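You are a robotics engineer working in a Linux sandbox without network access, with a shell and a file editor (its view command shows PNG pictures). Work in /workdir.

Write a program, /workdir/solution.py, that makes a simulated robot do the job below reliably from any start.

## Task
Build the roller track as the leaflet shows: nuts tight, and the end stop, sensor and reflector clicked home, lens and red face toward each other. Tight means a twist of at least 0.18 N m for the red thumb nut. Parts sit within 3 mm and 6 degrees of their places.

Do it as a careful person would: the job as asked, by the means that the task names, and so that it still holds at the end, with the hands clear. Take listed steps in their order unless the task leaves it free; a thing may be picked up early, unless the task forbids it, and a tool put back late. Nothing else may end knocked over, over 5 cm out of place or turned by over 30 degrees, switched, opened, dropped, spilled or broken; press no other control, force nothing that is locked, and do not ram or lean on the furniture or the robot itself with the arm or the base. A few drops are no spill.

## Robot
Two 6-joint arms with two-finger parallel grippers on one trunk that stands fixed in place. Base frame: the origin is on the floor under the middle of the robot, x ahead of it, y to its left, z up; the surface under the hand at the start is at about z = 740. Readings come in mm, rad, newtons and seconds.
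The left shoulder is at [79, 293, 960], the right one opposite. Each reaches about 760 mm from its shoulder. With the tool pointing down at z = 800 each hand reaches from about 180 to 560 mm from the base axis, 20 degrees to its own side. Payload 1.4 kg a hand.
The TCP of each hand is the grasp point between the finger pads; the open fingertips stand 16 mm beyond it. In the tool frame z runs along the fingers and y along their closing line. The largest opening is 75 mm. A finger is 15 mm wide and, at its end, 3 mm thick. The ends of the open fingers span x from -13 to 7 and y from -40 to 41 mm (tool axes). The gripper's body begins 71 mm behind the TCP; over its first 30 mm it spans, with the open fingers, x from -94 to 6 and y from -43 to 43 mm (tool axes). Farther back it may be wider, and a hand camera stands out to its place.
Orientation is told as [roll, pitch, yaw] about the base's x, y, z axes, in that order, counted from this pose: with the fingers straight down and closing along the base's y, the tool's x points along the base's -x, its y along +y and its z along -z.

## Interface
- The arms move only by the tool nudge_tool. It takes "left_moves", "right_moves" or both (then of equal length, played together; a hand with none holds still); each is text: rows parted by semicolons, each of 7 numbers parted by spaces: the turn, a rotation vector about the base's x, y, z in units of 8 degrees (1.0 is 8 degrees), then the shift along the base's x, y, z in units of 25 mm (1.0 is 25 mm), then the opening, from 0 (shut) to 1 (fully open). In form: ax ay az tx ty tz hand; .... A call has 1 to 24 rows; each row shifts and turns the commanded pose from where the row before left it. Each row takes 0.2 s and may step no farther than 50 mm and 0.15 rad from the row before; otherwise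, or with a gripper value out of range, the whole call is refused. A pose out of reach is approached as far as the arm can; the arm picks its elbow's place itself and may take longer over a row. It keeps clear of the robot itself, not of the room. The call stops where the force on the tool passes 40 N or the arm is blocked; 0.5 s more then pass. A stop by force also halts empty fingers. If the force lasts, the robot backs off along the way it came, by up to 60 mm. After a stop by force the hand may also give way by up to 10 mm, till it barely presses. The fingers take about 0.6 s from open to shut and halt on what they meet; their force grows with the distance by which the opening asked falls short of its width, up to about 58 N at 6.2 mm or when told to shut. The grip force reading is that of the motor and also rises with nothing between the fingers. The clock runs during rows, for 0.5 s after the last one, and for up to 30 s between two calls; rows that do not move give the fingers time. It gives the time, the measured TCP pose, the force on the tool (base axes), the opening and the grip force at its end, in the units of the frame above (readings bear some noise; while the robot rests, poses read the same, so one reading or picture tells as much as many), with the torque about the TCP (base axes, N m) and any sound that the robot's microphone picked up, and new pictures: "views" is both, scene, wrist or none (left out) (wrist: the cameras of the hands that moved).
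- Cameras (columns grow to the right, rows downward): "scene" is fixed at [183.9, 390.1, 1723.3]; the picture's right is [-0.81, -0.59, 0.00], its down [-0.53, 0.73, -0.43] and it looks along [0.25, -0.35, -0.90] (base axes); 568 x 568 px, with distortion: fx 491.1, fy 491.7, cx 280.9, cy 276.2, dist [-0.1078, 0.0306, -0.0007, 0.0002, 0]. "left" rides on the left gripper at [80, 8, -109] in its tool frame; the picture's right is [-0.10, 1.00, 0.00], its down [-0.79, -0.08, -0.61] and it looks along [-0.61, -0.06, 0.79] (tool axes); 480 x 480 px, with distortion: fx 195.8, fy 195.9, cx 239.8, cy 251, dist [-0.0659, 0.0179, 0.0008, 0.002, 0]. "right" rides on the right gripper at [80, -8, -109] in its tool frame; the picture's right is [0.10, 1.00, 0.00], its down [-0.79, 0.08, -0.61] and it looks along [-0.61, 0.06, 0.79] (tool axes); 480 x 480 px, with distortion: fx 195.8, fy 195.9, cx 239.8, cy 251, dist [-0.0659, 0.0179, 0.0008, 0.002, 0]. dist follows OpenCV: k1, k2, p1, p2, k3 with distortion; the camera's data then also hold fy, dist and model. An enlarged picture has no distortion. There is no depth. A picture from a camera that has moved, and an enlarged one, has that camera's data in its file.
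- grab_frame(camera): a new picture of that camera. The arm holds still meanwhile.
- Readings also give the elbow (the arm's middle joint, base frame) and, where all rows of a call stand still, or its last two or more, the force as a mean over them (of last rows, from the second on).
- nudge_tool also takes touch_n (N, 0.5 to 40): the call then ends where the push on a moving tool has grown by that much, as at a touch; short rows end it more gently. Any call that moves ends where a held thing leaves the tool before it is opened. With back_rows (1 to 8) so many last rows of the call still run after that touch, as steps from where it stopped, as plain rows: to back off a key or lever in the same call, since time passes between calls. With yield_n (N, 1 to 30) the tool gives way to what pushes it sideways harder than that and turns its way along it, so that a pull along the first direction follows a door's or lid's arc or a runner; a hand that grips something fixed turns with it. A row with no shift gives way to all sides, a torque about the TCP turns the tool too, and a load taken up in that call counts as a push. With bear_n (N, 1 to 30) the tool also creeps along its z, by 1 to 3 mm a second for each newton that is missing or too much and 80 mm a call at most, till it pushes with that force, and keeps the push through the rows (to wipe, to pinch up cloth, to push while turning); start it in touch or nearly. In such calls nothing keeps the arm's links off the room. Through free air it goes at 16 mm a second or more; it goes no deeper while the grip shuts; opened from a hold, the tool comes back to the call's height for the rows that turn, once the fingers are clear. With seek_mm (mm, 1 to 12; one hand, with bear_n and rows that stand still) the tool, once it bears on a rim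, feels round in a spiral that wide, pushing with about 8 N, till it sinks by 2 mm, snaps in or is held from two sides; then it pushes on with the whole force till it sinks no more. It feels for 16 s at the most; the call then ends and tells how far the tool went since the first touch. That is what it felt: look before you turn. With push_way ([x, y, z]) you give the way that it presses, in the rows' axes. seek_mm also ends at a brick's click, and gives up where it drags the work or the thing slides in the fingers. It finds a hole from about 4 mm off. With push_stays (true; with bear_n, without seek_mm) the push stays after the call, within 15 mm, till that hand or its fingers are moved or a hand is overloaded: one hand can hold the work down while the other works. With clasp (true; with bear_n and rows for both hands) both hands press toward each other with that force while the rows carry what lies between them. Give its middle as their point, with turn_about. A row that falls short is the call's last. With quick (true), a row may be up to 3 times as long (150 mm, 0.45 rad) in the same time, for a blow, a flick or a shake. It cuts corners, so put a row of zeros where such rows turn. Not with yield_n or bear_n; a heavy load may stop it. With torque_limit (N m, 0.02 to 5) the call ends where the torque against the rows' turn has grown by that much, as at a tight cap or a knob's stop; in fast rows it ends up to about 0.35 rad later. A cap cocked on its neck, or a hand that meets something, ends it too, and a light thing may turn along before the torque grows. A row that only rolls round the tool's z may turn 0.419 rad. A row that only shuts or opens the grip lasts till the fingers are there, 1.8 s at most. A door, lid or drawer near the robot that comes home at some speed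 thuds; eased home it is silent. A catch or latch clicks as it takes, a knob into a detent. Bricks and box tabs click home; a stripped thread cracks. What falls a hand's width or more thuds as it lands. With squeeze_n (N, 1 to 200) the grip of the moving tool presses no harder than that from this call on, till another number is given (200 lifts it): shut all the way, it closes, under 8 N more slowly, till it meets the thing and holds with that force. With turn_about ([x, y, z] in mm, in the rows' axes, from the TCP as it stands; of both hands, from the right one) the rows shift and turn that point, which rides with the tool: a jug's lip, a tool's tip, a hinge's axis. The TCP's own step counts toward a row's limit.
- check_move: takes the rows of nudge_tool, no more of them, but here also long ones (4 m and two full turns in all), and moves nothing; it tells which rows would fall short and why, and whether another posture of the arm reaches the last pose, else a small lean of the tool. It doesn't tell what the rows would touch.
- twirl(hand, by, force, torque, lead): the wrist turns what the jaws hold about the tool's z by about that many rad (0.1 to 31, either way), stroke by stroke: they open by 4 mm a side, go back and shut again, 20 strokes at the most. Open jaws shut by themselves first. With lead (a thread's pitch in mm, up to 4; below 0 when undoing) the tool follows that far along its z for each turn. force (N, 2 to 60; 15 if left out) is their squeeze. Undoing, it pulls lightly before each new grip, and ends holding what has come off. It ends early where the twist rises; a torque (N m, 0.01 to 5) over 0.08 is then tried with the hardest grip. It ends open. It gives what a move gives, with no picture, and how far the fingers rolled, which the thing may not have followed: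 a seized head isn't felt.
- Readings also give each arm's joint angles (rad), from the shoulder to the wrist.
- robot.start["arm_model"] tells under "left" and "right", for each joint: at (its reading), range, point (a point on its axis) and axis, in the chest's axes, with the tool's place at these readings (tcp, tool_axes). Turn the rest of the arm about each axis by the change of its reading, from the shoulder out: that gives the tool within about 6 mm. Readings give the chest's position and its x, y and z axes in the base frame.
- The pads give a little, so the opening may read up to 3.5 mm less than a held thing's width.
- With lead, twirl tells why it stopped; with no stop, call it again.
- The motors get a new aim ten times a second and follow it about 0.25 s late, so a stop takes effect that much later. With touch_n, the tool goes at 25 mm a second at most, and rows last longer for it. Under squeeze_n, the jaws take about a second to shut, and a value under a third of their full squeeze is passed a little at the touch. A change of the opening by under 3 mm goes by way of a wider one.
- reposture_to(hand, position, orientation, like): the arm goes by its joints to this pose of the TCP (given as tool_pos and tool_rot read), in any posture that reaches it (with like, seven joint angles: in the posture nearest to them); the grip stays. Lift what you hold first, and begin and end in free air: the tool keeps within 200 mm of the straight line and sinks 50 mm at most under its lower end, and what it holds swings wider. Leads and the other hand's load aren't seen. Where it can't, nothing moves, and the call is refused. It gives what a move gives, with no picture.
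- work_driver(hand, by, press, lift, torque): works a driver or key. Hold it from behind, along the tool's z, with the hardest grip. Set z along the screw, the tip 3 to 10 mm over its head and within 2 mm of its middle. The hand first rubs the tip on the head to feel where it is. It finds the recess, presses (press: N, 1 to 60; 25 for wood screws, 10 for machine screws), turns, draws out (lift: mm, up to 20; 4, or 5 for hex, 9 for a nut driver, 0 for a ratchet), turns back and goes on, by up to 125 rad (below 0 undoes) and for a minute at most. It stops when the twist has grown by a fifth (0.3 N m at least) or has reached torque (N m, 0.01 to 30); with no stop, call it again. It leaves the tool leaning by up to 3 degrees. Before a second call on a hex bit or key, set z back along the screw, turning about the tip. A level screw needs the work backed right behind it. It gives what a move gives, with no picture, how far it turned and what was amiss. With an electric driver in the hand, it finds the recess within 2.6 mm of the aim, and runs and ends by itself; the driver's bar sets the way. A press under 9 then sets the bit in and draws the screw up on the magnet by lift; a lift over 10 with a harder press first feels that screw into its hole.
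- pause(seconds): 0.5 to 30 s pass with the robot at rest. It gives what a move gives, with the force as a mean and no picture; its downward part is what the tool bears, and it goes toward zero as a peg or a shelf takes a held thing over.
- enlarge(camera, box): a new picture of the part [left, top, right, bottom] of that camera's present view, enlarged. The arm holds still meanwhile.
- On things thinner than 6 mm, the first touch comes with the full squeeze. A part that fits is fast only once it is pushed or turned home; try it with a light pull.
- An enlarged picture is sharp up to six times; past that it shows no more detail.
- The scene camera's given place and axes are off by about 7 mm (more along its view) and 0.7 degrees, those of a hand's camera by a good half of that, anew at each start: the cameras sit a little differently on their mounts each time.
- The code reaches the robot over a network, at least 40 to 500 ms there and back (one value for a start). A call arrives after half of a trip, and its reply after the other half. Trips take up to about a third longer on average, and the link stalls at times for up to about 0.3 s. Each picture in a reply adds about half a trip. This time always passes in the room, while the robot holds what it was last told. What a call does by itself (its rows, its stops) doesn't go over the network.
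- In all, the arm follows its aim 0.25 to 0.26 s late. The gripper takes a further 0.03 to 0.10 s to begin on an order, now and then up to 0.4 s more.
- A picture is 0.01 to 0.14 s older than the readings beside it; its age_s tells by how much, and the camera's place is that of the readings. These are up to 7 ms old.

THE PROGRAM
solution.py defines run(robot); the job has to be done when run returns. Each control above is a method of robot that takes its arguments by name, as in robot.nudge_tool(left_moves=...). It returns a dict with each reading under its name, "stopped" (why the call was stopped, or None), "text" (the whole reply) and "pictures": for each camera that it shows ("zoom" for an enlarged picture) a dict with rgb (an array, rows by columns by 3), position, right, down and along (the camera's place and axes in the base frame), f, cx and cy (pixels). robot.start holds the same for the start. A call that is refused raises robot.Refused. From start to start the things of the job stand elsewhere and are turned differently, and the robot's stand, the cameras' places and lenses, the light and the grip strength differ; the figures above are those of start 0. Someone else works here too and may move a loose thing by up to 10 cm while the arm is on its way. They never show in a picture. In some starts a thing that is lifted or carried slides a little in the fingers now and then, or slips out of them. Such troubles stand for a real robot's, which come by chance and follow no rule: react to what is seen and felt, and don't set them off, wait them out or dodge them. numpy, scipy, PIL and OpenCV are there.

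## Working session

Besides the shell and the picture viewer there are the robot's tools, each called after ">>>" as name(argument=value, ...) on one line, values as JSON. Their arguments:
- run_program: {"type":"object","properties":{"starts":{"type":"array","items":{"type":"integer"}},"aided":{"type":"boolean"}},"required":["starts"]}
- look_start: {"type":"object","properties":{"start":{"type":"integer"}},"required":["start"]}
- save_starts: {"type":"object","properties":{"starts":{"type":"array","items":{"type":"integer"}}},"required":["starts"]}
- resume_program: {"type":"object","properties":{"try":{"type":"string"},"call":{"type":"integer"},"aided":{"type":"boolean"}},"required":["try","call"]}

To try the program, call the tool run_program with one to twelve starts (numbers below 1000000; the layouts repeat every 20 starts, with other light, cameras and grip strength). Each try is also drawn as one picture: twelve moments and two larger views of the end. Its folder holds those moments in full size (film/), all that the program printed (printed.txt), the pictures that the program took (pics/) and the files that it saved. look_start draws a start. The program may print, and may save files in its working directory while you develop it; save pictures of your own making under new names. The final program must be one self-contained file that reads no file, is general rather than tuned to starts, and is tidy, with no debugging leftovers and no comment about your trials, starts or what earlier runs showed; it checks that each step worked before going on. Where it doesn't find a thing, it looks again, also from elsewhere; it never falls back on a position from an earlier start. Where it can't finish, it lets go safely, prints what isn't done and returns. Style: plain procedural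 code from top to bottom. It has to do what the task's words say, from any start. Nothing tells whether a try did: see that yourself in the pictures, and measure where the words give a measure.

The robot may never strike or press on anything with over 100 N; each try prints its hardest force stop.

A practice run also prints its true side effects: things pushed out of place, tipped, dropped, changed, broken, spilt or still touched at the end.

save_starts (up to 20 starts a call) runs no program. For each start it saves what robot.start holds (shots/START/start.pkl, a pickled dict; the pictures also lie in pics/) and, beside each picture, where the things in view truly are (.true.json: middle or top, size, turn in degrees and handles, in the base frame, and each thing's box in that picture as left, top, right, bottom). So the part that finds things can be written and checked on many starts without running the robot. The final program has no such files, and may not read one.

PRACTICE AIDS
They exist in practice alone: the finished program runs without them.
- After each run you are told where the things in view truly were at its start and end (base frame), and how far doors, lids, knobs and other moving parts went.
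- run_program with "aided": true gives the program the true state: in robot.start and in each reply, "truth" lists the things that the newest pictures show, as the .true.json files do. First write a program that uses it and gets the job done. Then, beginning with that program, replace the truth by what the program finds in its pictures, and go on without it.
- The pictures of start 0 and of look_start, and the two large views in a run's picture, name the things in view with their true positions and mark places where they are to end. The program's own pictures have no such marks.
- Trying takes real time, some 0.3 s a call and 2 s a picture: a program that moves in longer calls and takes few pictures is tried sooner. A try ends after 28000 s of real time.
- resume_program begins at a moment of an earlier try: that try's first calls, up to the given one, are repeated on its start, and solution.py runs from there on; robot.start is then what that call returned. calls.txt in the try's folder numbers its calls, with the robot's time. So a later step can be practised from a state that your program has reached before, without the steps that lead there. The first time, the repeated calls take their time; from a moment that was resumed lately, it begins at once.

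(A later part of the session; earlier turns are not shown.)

>>> run_program(starts=[11,12,13,14,15,16,17,18,19])

```text
start 11: the program ran to its end; ended at 29 s after 21 calls; force stops 0; side effects: none; picture: runs/012_start11/film.png
truly, at the start (base frame, mm): notched rail middle [637.0, 365.0, 757.0], turned 94.0 degrees; guide strip middle [635.0, -325.0, 746.0], turned -89.0 degrees; notched rail middle [796.0, 428.0, 757.0], turned -111.0 degrees; guide strip middle [680.0, -319.0, 746.0], turned 91.0 degrees; steel roller middle [467.0, 399.0, 760.0], turned -77.0 degrees; steel roller middle [450.0, 469.0, 760.0], turned -77.0 degrees; steel roller middle [500.0, 260.0, 760.0], turned -77.0 degrees; steel roller middle [475.0, 364.0, 760.0], turned -77.0 degrees; orange roller middle [492.0, 294.0, 760.0], turned -77.0 degrees; steel roller middle [484.0, 330.0, 760.0], turned -77.0 degrees; orange roller middle [459.0, 434.0, 760.0], turned -77.0 degrees; red thumb nut middle [580.0, -370.0, 747.0], turned 58.0 degrees; red thumb nut middle [534.0, -257.0, 747.0], turned -153.0 degrees; red thumb nut middle [382.0, -220.0, 747.0], turned 134.0 degrees; red thumb nut middle [459.0, -405.0, 747.0], turned 120.0 degrees; end stop middle [455.0, -340.0, 776.0], turned -89.0 degrees
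truly, at the end (base frame, mm): notched rail middle [637.0, 365.0, 757.0], turned 94.0 degrees; guide strip middle [635.0, -325.0, 746.0], turned -89.0 degrees; notched rail middle [796.0, 428.0, 757.0], turned -111.0 degrees; guide strip middle [680.0, -319.0, 746.0], turned 91.0 degrees; steel roller middle [467.0, 399.0, 760.0], turned -77.0 degrees; steel roller middle [450.0, 469.0, 760.0], turned -77.0 degrees; steel roller middle [500.0, 260.0, 760.0], turned -77.0 degrees; steel roller middle [475.0, 364.0, 760.0], turned -77.0 degrees; orange roller middle [492.0, 294.0, 760.0], turned -77.0 degrees; steel roller middle [484.0, 330.0, 760.0], turned -77.0 degrees; orange roller middle [459.0, 434.0, 760.0], turned -77.0 degrees; red thumb nut middle [580.0, -370.0, 747.0], turned 58.0 degrees; red thumb nut middle [534.0, -257.0, 747.0], turned -153.0 degrees; red thumb nut middle [382.0, -220.0, 747.0], turned 134.0 degrees; red thumb nut middle [459.0, -405.0, 747.0], turned 120.0 degrees; end stop middle [455.0, -340.0, 776.0], turned -89.0 degrees
[] 28.8

start 12: the program ran to its end; ended at 36 s after 21 calls; force stops 0; side effects: none; picture: runs/012_start12/film.png
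truly, at the start (base frame, mm): notched rail middle [695.0, 317.0, 757.0], turned -84.0 degrees; guide strip middle [686.0, -400.0, 746.0], turned -96.0 degrees; notched rail middle [567.0, 362.0, 757.0], turned -67.0 degrees; guide strip middle [532.0, -354.0, 746.0], turned 90.0 degrees; steel roller middle [409.0, 347.0, 760.0], turned -86.0 degrees; steel roller middle [404.0, 419.0, 760.0], turned -86.0 degrees; steel roller middle [418.0, 204.0, 760.0], turned -86.0 degrees; steel roller middle [411.0, 311.0, 760.0], turned -86.0 degrees; orange roller middle [416.0, 240.0, 760.0], turned -86.0 degrees; steel roller middle [414.0, 276.0, 760.0], turned -86.0 degrees; orange roller middle [406.0, 383.0, 760.0], turned -86.0 degrees; red thumb nut middle [609.0, -364.0, 747.0], turned -118.0 degrees; red thumb nut middle [348.0, -204.0, 747.0], turned 105.0 degrees; red thumb nut middle [335.0, -493.0, 747.0], turned 119.0 degrees; red thumb nut middle [343.0, -371.0, 747.0], turned 56.0 degrees; end stop middle [437.0, -405.0, 776.0], turned -92.0 degrees
truly, at the end (base frame, mm): notched rail middle [695.0, 317.0, 757.0], turned -84.0 degrees; guide strip middle [686.0, -400.0, 746.0], turned -96.0 degrees; notched rail middle [567.0, 362.0, 757.0], turned -67.0 degrees; guide strip middle [532.0, -354.0, 746.0], turned 90.0 degrees; steel roller middle [409.0, 347.0, 760.0], turned -86.0 degrees; steel roller middle [404.0, 419.0, 760.0], turned -86.0 degrees; steel roller middle [418.0, 204.0, 760.0], turned -86.0 degrees; steel roller middle [411.0, 311.0, 760.0], turned -86.0 degrees; orange roller middle [416.0, 240.0, 760.0], turned -86.0 degrees; steel roller middle [414.0, 276.0, 760.0], turned -86.0 degrees; orange roller middle [406.0, 383.0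, 760.0], turned -86.0 degrees; red thumb nut middle [609.0, -364.0, 747.0], turned -118.0 degrees; red thumb nut middle [348.0, -204.0, 747.0], turned 105.0 degrees; red thumb nut middle [335.0, -493.0, 747.0], turned 119.0 degrees; red thumb nut middle [343.0, -371.0, 747.0], turned 56.0 degrees; end stop middle [437.0, -405.0, 776.0], turned -92.0 degrees
[] 34.5

start 13: the program ran to its end; ended at 26 s after 21 calls; force stops 0; side effects: none; picture: runs/012_start13/film.png
truly, at the start (base frame, mm): notched rail middle [618.0, 384.0, 757.0], turned -90.0 degrees; guide strip middle [589.0, -340.0, 746.0], turned -94.0 degrees; notched rail middle [722.0, 426.0, 757.0], turned 111.0 degrees; guide strip middle [687.0, -327.0, 746.0], turned 74.0 degrees; steel roller middle [453.0, 423.0, 760.0], turned -86.0 degrees; steel roller middle [447.0, 494.0, 760.0], turned -86.0 degrees; steel roller middle [464.0, 280.0, 760.0], turned -86.0 degrees; steel roller middle [455.0, 387.0, 760.0], turned -86.0 degrees; orange roller middle [461.0, 315.0, 760.0], turned -86.0 degrees; steel roller middle [458.0, 352.0, 760.0], turned -86.0 degrees; orange roller middle [450.0, 458.0, 760.0], turned -86.0 degrees; red thumb nut middle [519.0, -198.0, 747.0], turned 84.0 degrees; red thumb nut middle [518.0, -466.0, 747.0], turned -155.0 degrees; red thumb nut middle [539.0, -323.0, 747.0], turned 17.0 degrees; red thumb nut middle [353.0, -88.0, 747.0], turned -74.0 degrees; end stop middle [431.0, -372.0, 776.0], turned -89.0 degrees
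truly, at the end (base frame, mm): notched rail middle [618.0, 384.0, 757.0], turned -90.0 degrees; guide strip middle [589.0, -340.0, 746.0], turned -94.0 degrees; notched rail middle [722.0, 426.0, 757.0], turned 111.0 degrees; guide strip middle [687.0, -327.0, 746.0], turned 74.0 degrees; steel roller middle [453.0, 423.0, 760.0], turned -86.0 degrees; steel roller middle [447.0, 494.0, 760.0], turned -86.0 degrees; steel roller middle [464.0, 280.0, 760.0], turned -86.0 degrees; steel roller middle [455.0, 387.0, 760.0], turned -86.0 degrees; orange roller middle [461.0, 315.0, 760.0], turned -86.0 degrees; steel roller middle [458.0, 352.0, 760.0], turned -86.0 degrees; orange roller middle [450.0, 458.0, 760.0], turned -86.0 degrees; red thumb nut middle [519.0, -198.0, 747.0], turned 84.0 degrees; red thumb nut middle [518.0, -466.0, 747.0], turned -155.0 degrees; red thumb nut middle [539.0, -323.0, 747.0], turned 17.0 degrees; red thumb nut middle [353.0, -88.0, 747.0], turned -74.0 degrees; end stop middle [431.0, -372.0, 776.0], turned -89.0 degrees
[] 25.6

start 14: the program ran to its end; ended at 26 s after 21 calls; force stops 0; side effects: none; picture: runs/012_start14/film.png
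truly, at the start (base frame, mm): notched rail middle [584.0, 423.0, 757.0], turned -87.0 degrees; guide strip middle [617.0, -273.0, 746.0], turned -93.0 degrees; notched rail middle [685.0, 432.0, 757.0], turned -87.0 degrees; guide strip middle [742.0, -335.0, 746.0], turned 107.0 degrees; steel roller middle [403.0, 436.0, 760.0], turned -73.0 degrees; steel roller middle [382.0, 504.0, 760.0], turned -73.0 degrees; steel roller middle [445.0, 299.0, 760.0], turned -73.0 degrees; steel roller middle [414.0, 401.0, 760.0], turned -73.0 degrees; orange roller middle [435.0, 332.0, 760.0], turned -73.0 degrees; steel roller middle [424.0, 368.0, 760.0], turned -73.0 degrees; orange roller middle [392.0, 470.0, 760.0], turned -73.0 degrees; red thumb nut middle [348.0, 135.0, 747.0], turned -95.0 degrees; red thumb nut middle [541.0, -416.0, 747.0], turned 9.0 degrees; red thumb nut middle [364.0, -143.0, 747.0], turned 30.0 degrees; red thumb nut middle [553.0, -168.0, 747.0], turned 144.0 degrees; end stop middle [439.0, -308.0, 776.0], turned -94.0 degrees
truly, at the end (base frame, mm): notched rail middle [584.0, 423.0, 757.0], turned -87.0 degrees; guide strip middle [617.0, -273.0, 746.0], turned -93.0 degrees; notched rail middle [685.0, 432.0, 757.0], turned -87.0 degrees; guide strip middle [742.0, -335.0, 746.0], turned 107.0 degrees; steel roller middle [403.0, 436.0, 760.0], turned -73.0 degrees; steel roller middle [382.0, 504.0, 760.0], turned -73.0 degrees; steel roller middle [445.0, 299.0, 760.0], turned -73.0 degrees; steel roller middle [414.0, 401.0, 760.0], turned -73.0 degrees; orange roller middle [435.0, 332.0, 760.0], turned -73.0 degrees; steel roller middle [424.0, 368.0, 760.0], turned -73.0 degrees; orange roller middle [392.0, 470.0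, 760.0], turned -73.0 degrees; red thumb nut middle [348.0, 135.0, 747.0], turned -95.0 degrees; red thumb nut middle [541.0, -416.0, 747.0], turned 9.0 degrees; red thumb nut middle [364.0, -143.0, 747.0], turned 30.0 degrees; red thumb nut middle [553.0, -168.0, 747.0], turned 144.0 degrees; end stop middle [439.0, -308.0, 776.0], turned -94.0 degrees
[] 25.9

start 15: the program ran to its end; ended at 29 s after 21 calls; force stops 0; side effects: none; picture: runs/012_start15/film.png
truly, at the start (base frame, mm): notched rail middle [605.0, 261.0, 757.0], turned -93.0 degrees; guide strip middle [696.0, -251.0, 746.0], turned 78.0 degrees; notched rail middle [661.0, 302.0, 757.0], turned 89.0 degrees; guide strip middle [599.0, -422.0, 746.0], turned 77.0 degrees; steel roller middle [435.0, 313.0, 760.0], turned -83.0 degrees; steel roller middle [426.0, 384.0, 760.0], turned -83.0 degrees; steel roller middle [453.0, 171.0, 760.0], turned -83.0 degrees; steel roller middle [440.0, 277.0, 760.0], turned -83.0 degrees; orange roller middle [449.0, 205.0, 760.0], turned -83.0 degrees; steel roller middle [444.0, 242.0, 760.0], turned -83.0 degrees; orange roller middle [431.0, 348.0, 760.0], turned -83.0 degrees; red thumb nut middle [353.0, -82.0, 747.0], turned -156.0 degrees; red thumb nut middle [489.0, -463.0, 747.0], turned 1.0 degrees; red thumb nut middle [367.0, -519.0, 747.0], turned -124.0 degrees; red thumb nut middle [462.0, -519.0, 747.0], turned -139.0 degrees; end stop middle [425.0, -455.0, 776.0], turned -90.0 degrees
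truly, at the end (base frame, mm): notched rail middle [605.0, 261.0, 757.0], turned -93.0 degrees; guide strip middle [696.0, -251.0, 746.0], turned 78.0 degrees; notched rail middle [661.0, 302.0, 757.0], turned 89.0 degrees; guide strip middle [599.0, -422.0, 746.0], turned 77.0 degrees; steel roller middle [435.0, 313.0, 760.0], turned -83.0 degrees; steel roller middle [426.0, 384.0, 760.0], turned -83.0 degrees; steel roller middle [453.0, 171.0, 760.0], turned -83.0 degrees; steel roller middle [440.0, 277.0, 760.0], turned -83.0 degrees; orange roller middle [449.0, 205.0, 760.0], turned -83.0 degrees; steel roller middle [444.0, 242.0, 760.0], turned -83.0 degrees; orange roller middle [431.0, 348.0, 760.0], turned -83.0 degrees; red thumb nut middle [353.0, -82.0, 747.0], turned -156.0 degrees; red thumb nut middle [489.0, -463.0, 747.0], turned 1.0 degrees; red thumb nut middle [367.0, -519.0, 747.0], turned -124.0 degrees; red thumb nut middle [462.0, -519.0, 747.0], turned -139.0 degrees; end stop middle [425.0, -455.0, 776.0], turned -90.0 degrees
[] 28.0

start 16: the program ran to its end; ended at 25 s after 21 calls; force stops 0; side effects: none; picture: runs/012_start16/film.png
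truly, at the start (base frame, mm): notched rail middle [559.0, 417.0, 757.0], turned 91.0 degrees; guide strip middle [570.0, -260.0, 746.0], turned -87.0 degrees; notched rail middle [628.0, 419.0, 757.0], turned -84.0 degrees; guide strip middle [706.0, -351.0, 746.0], turned -104.0 degrees; steel roller middle [430.0, 441.0, 760.0], turned -93.0 degrees; steel roller middle [433.0, 513.0, 760.0], turned -93.0 degrees; steel roller middle [423.0, 298.0, 760.0], turned -93.0 degrees; steel roller middle [428.0, 405.0, 760.0], turned -93.0 degrees; orange roller middle [425.0, 333.0, 760.0], turned -93.0 degrees; steel roller middle [427.0, 370.0, 760.0], turned -93.0 degrees; orange roller middle [431.0, 477.0, 760.0], turned -93.0 degrees; red thumb nut middle [491.0, -410.0, 747.0], turned 111.0 degrees; red thumb nut middle [505.0, -202.0, 747.0], turned 148.0 degrees; red thumb nut middle [348.0, -296.0, 747.0], turned 111.0 degrees; red thumb nut middle [507.0, -271.0, 747.0], turned -119.0 degrees; end stop middle [425.0, -305.0, 776.0], turned -90.0 degrees
truly, at the end (base frame, mm): notched rail middle [559.0, 417.0, 757.0], turned 91.0 degrees; guide strip middle [570.0, -260.0, 746.0], turned -87.0 degrees; notched rail middle [628.0, 419.0, 757.0], turned -84.0 degrees; guide strip middle [706.0, -351.0, 746.0], turned -104.0 degrees; steel roller middle [430.0, 441.0, 760.0], turned -93.0 degrees; steel roller middle [433.0, 513.0, 760.0], turned -93.0 degrees; steel roller middle [423.0, 298.0, 760.0], turned -93.0 degrees; steel roller middle [428.0, 405.0, 760.0], turned -93.0 degrees; orange roller middle [425.0, 333.0, 760.0], turned -93.0 degrees; steel roller middle [427.0, 370.0, 760.0], turned -93.0 degrees; orange roller middle [431.0,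 477.0, 760.0], turned -93.0 degrees; red thumb nut middle [491.0, -410.0, 747.0], turned 111.0 degrees; red thumb nut middle [505.0, -202.0, 747.0], turned 148.0 degrees; red thumb nut middle [348.0, -296.0, 747.0], turned 111.0 degrees; red thumb nut middle [507.0, -271.0, 747.0], turned -119.0 degrees; end stop middle [425.0, -305.0, 776.0], turned -90.0 degrees
[] 25.0

start 17: the program ran to its end; ended at 29 s after 21 calls; force stops 0; side effects: none; picture: runs/012_start17/film.png
truly, at the start (base frame, mm): notched rail middle [699.0, 224.0, 757.0], turned 91.0 degrees; guide strip middle [602.0, -412.0, 746.0], turned -94.0 degrees; notched rail middle [638.0, 265.0, 757.0], turned -89.0 degrees; guide strip middle [694.0, -427.0, 746.0], turned 72.0 degrees; steel roller middle [496.0, 305.0, 760.0], turned -114.0 degrees; steel roller middle [526.0, 371.0, 760.0], turned -114.0 degrees; steel roller middle [437.0, 174.0, 760.0], turned -114.0 degrees; steel roller middle [481.0, 272.0, 760.0], turned -114.0 degrees; orange roller middle [452.0, 206.0, 760.0], turned -114.0 degrees; steel roller middle [467.0, 240.0, 760.0], turned -114.0 degrees; orange roller middle [511.0, 338.0, 760.0], turned -114.0 degrees; red thumb nut middle [677.0, -95.0, 747.0], turned 167.0 degrees; red thumb nut middle [343.0, -83.0, 747.0], turned 88.0 degrees; red thumb nut middle [685.0, -212.0, 747.0], turned -94.0 degrees; red thumb nut middle [401.0, -540.0, 747.0], turned -11.0 degrees; end stop middle [512.0, -456.0, 776.0], turned -70.0 degrees
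truly, at the end (base frame, mm): notched rail middle [699.0, 224.0, 757.0], turned 91.0 degrees; guide strip middle [602.0, -412.0, 746.0], turned -94.0 degrees; notched rail middle [638.0, 265.0, 757.0], turned -89.0 degrees; guide strip middle [694.0, -427.0, 746.0], turned 72.0 degrees; steel roller middle [496.0, 305.0, 760.0], turned -114.0 degrees; steel roller middle [526.0, 371.0, 760.0], turned -114.0 degrees; steel roller middle [437.0, 174.0, 760.0], turned -114.0 degrees; steel roller middle [481.0, 272.0, 760.0], turned -114.0 degrees; orange roller middle [452.0, 206.0, 760.0], turned -114.0 degrees; steel roller middle [467.0, 240.0, 760.0], turned -114.0 degrees; orange roller middle [511.0, 338.0, 760.0], turned -114.0 degrees; red thumb nut middle [677.0, -95.0, 747.0], turned 167.0 degrees; red thumb nut middle [343.0, -83.0, 747.0], turned 88.0 degrees; red thumb nut middle [685.0, -212.0, 747.0], turned -94.0 degrees; red thumb nut middle [401.0, -540.0, 747.0], turned -11.0 degrees; end stop middle [512.0, -456.0, 776.0], turned -70.0 degrees
[] 27.9

start 18: the program ran to its end; ended at 25 s after 21 calls; force stops 0; side effects: none; picture: runs/012_start18/film.png
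truly, at the start (base frame, mm): notched rail middle [596.0, 385.0, 757.0], turned 96.0 degrees; guide strip middle [588.0, -319.0, 746.0], turned -86.0 degrees; notched rail middle [778.0, 452.0, 757.0], turned 128.0 degrees; guide strip middle [656.0, -322.0, 746.0], turned -89.0 degrees; steel roller middle [418.0, 399.0, 760.0], turned -69.0 degrees; steel roller middle [392.0, 466.0, 760.0], turned -69.0 degrees; steel roller middle [470.0, 265.0, 760.0], turned -69.0 degrees; steel roller middle [431.0, 365.0, 760.0], turned -69.0 degrees; orange roller middle [458.0, 298.0, 760.0], turned -69.0 degrees; steel roller middle [444.0, 333.0, 760.0], turned -69.0 degrees; orange roller middle [405.0, 433.0, 760.0], turned -69.0 degrees; red thumb nut middle [336.0, -358.0, 747.0], turned 83.0 degrees; red thumb nut middle [406.0, -473.0, 747.0], turned -48.0 degrees; red thumb nut middle [717.0, -410.0, 747.0], turned -131.0 degrees; red thumb nut middle [507.0, -446.0, 747.0], turned -27.0 degrees; end stop middle [421.0, -341.0, 776.0], turned -97.0 degrees
truly, at the end (base frame, mm): notched rail middle [596.0, 385.0, 757.0], turned 96.0 degrees; guide strip middle [588.0, -319.0, 746.0], turned -86.0 degrees; notched rail middle [778.0, 452.0, 757.0], turned 128.0 degrees; guide strip middle [656.0, -322.0, 746.0], turned -89.0 degrees; steel roller middle [418.0, 399.0, 760.0], turned -69.0 degrees; steel roller middle [392.0, 466.0, 760.0], turned -69.0 degrees; steel roller middle [470.0, 265.0, 760.0], turned -69.0 degrees; steel roller middle [431.0, 365.0, 760.0], turned -69.0 degrees; orange roller middle [458.0, 298.0, 760.0], turned -69.0 degrees; steel roller middle [444.0, 333.0, 760.0], turned -69.0 degrees; orange roller middle [405.0, 433.0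, 760.0], turned -69.0 degrees; red thumb nut middle [336.0, -358.0, 747.0], turned 83.0 degrees; red thumb nut middle [406.0, -473.0, 747.0], turned -48.0 degrees; red thumb nut middle [717.0, -410.0, 747.0], turned -131.0 degrees; red thumb nut middle [507.0, -446.0, 747.0], turned -27.0 degrees; end stop middle [421.0, -341.0, 776.0], turned -97.0 degrees
[] 24.7

start 19: the program ran to its end; ended at 26 s after 21 calls; force stops 0; side effects: none; picture: runs/012_start19/film.png
truly, at the start (base frame, mm): notched rail middle [576.0, 356.0, 757.0], turned -89.0 degrees; guide strip middle [345.0, -267.0, 746.0], turned 91.0 degrees; notched rail middle [641.0, 353.0, 757.0], turned -95.0 degrees; guide strip middle [513.0, -509.0, 746.0], turned 4.0 degrees; steel roller middle [441.0, 379.0, 760.0], turned -93.0 degrees; steel roller middle [444.0, 451.0, 760.0], turned -93.0 degrees; steel roller middle [434.0, 236.0, 760.0], turned -93.0 degrees; steel roller middle [439.0, 343.0, 760.0], turned -93.0 degrees; orange roller middle [435.0, 271.0, 760.0], turned -93.0 degrees; steel roller middle [437.0, 308.0, 760.0], turned -93.0 degrees; orange roller middle [443.0, 415.0, 760.0], turned -93.0 degrees; red thumb nut middle [332.0, -454.0, 747.0], turned 2.0 degrees; red thumb nut middle [645.0, -259.0, 747.0], turned 41.0 degrees; red thumb nut middle [692.0, -188.0, 747.0], turned -123.0 degrees; red thumb nut middle [591.0, -317.0, 747.0], turned 126.0 degrees; end stop middle [425.0, -387.0, 776.0], turned -97.0 degrees
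truly, at the end (base frame, mm): notched rail middle [576.0, 356.0, 757.0], turned -89.0 degrees; guide strip middle [345.0, -267.0, 746.0], turned 91.0 degrees; notched rail middle [641.0, 353.0, 757.0], turned -95.0 degrees; guide strip middle [513.0, -509.0, 746.0], turned 4.0 degrees; steel roller middle [441.0, 379.0, 760.0], turned -93.0 degrees; steel roller middle [444.0, 451.0, 760.0], turned -93.0 degrees; steel roller middle [434.0, 236.0, 760.0], turned -93.0 degrees; steel roller middle [439.0, 343.0, 760.0], turned -93.0 degrees; orange roller middle [435.0, 271.0, 760.0], turned -93.0 degrees; steel roller middle [437.0, 308.0, 760.0], turned -93.0 degrees; orange roller middle [443.0, 415.0, 760.0], turned -93.0 degrees; red thumb nut middle [332.0, -454.0, 747.0], turned 2.0 degrees; red thumb nut middle [645.0, -259.0, 747.0], turned 41.0 degrees; red thumb nut middle [692.0, -188.0, 747.0], turned -123.0 degrees; red thumb nut middle [591.0, -317.0, 747.0], turned 126.0 degrees; end stop middle [425.0, -387.0, 776.0], turned -97.0 degrees
[] 25.9
```

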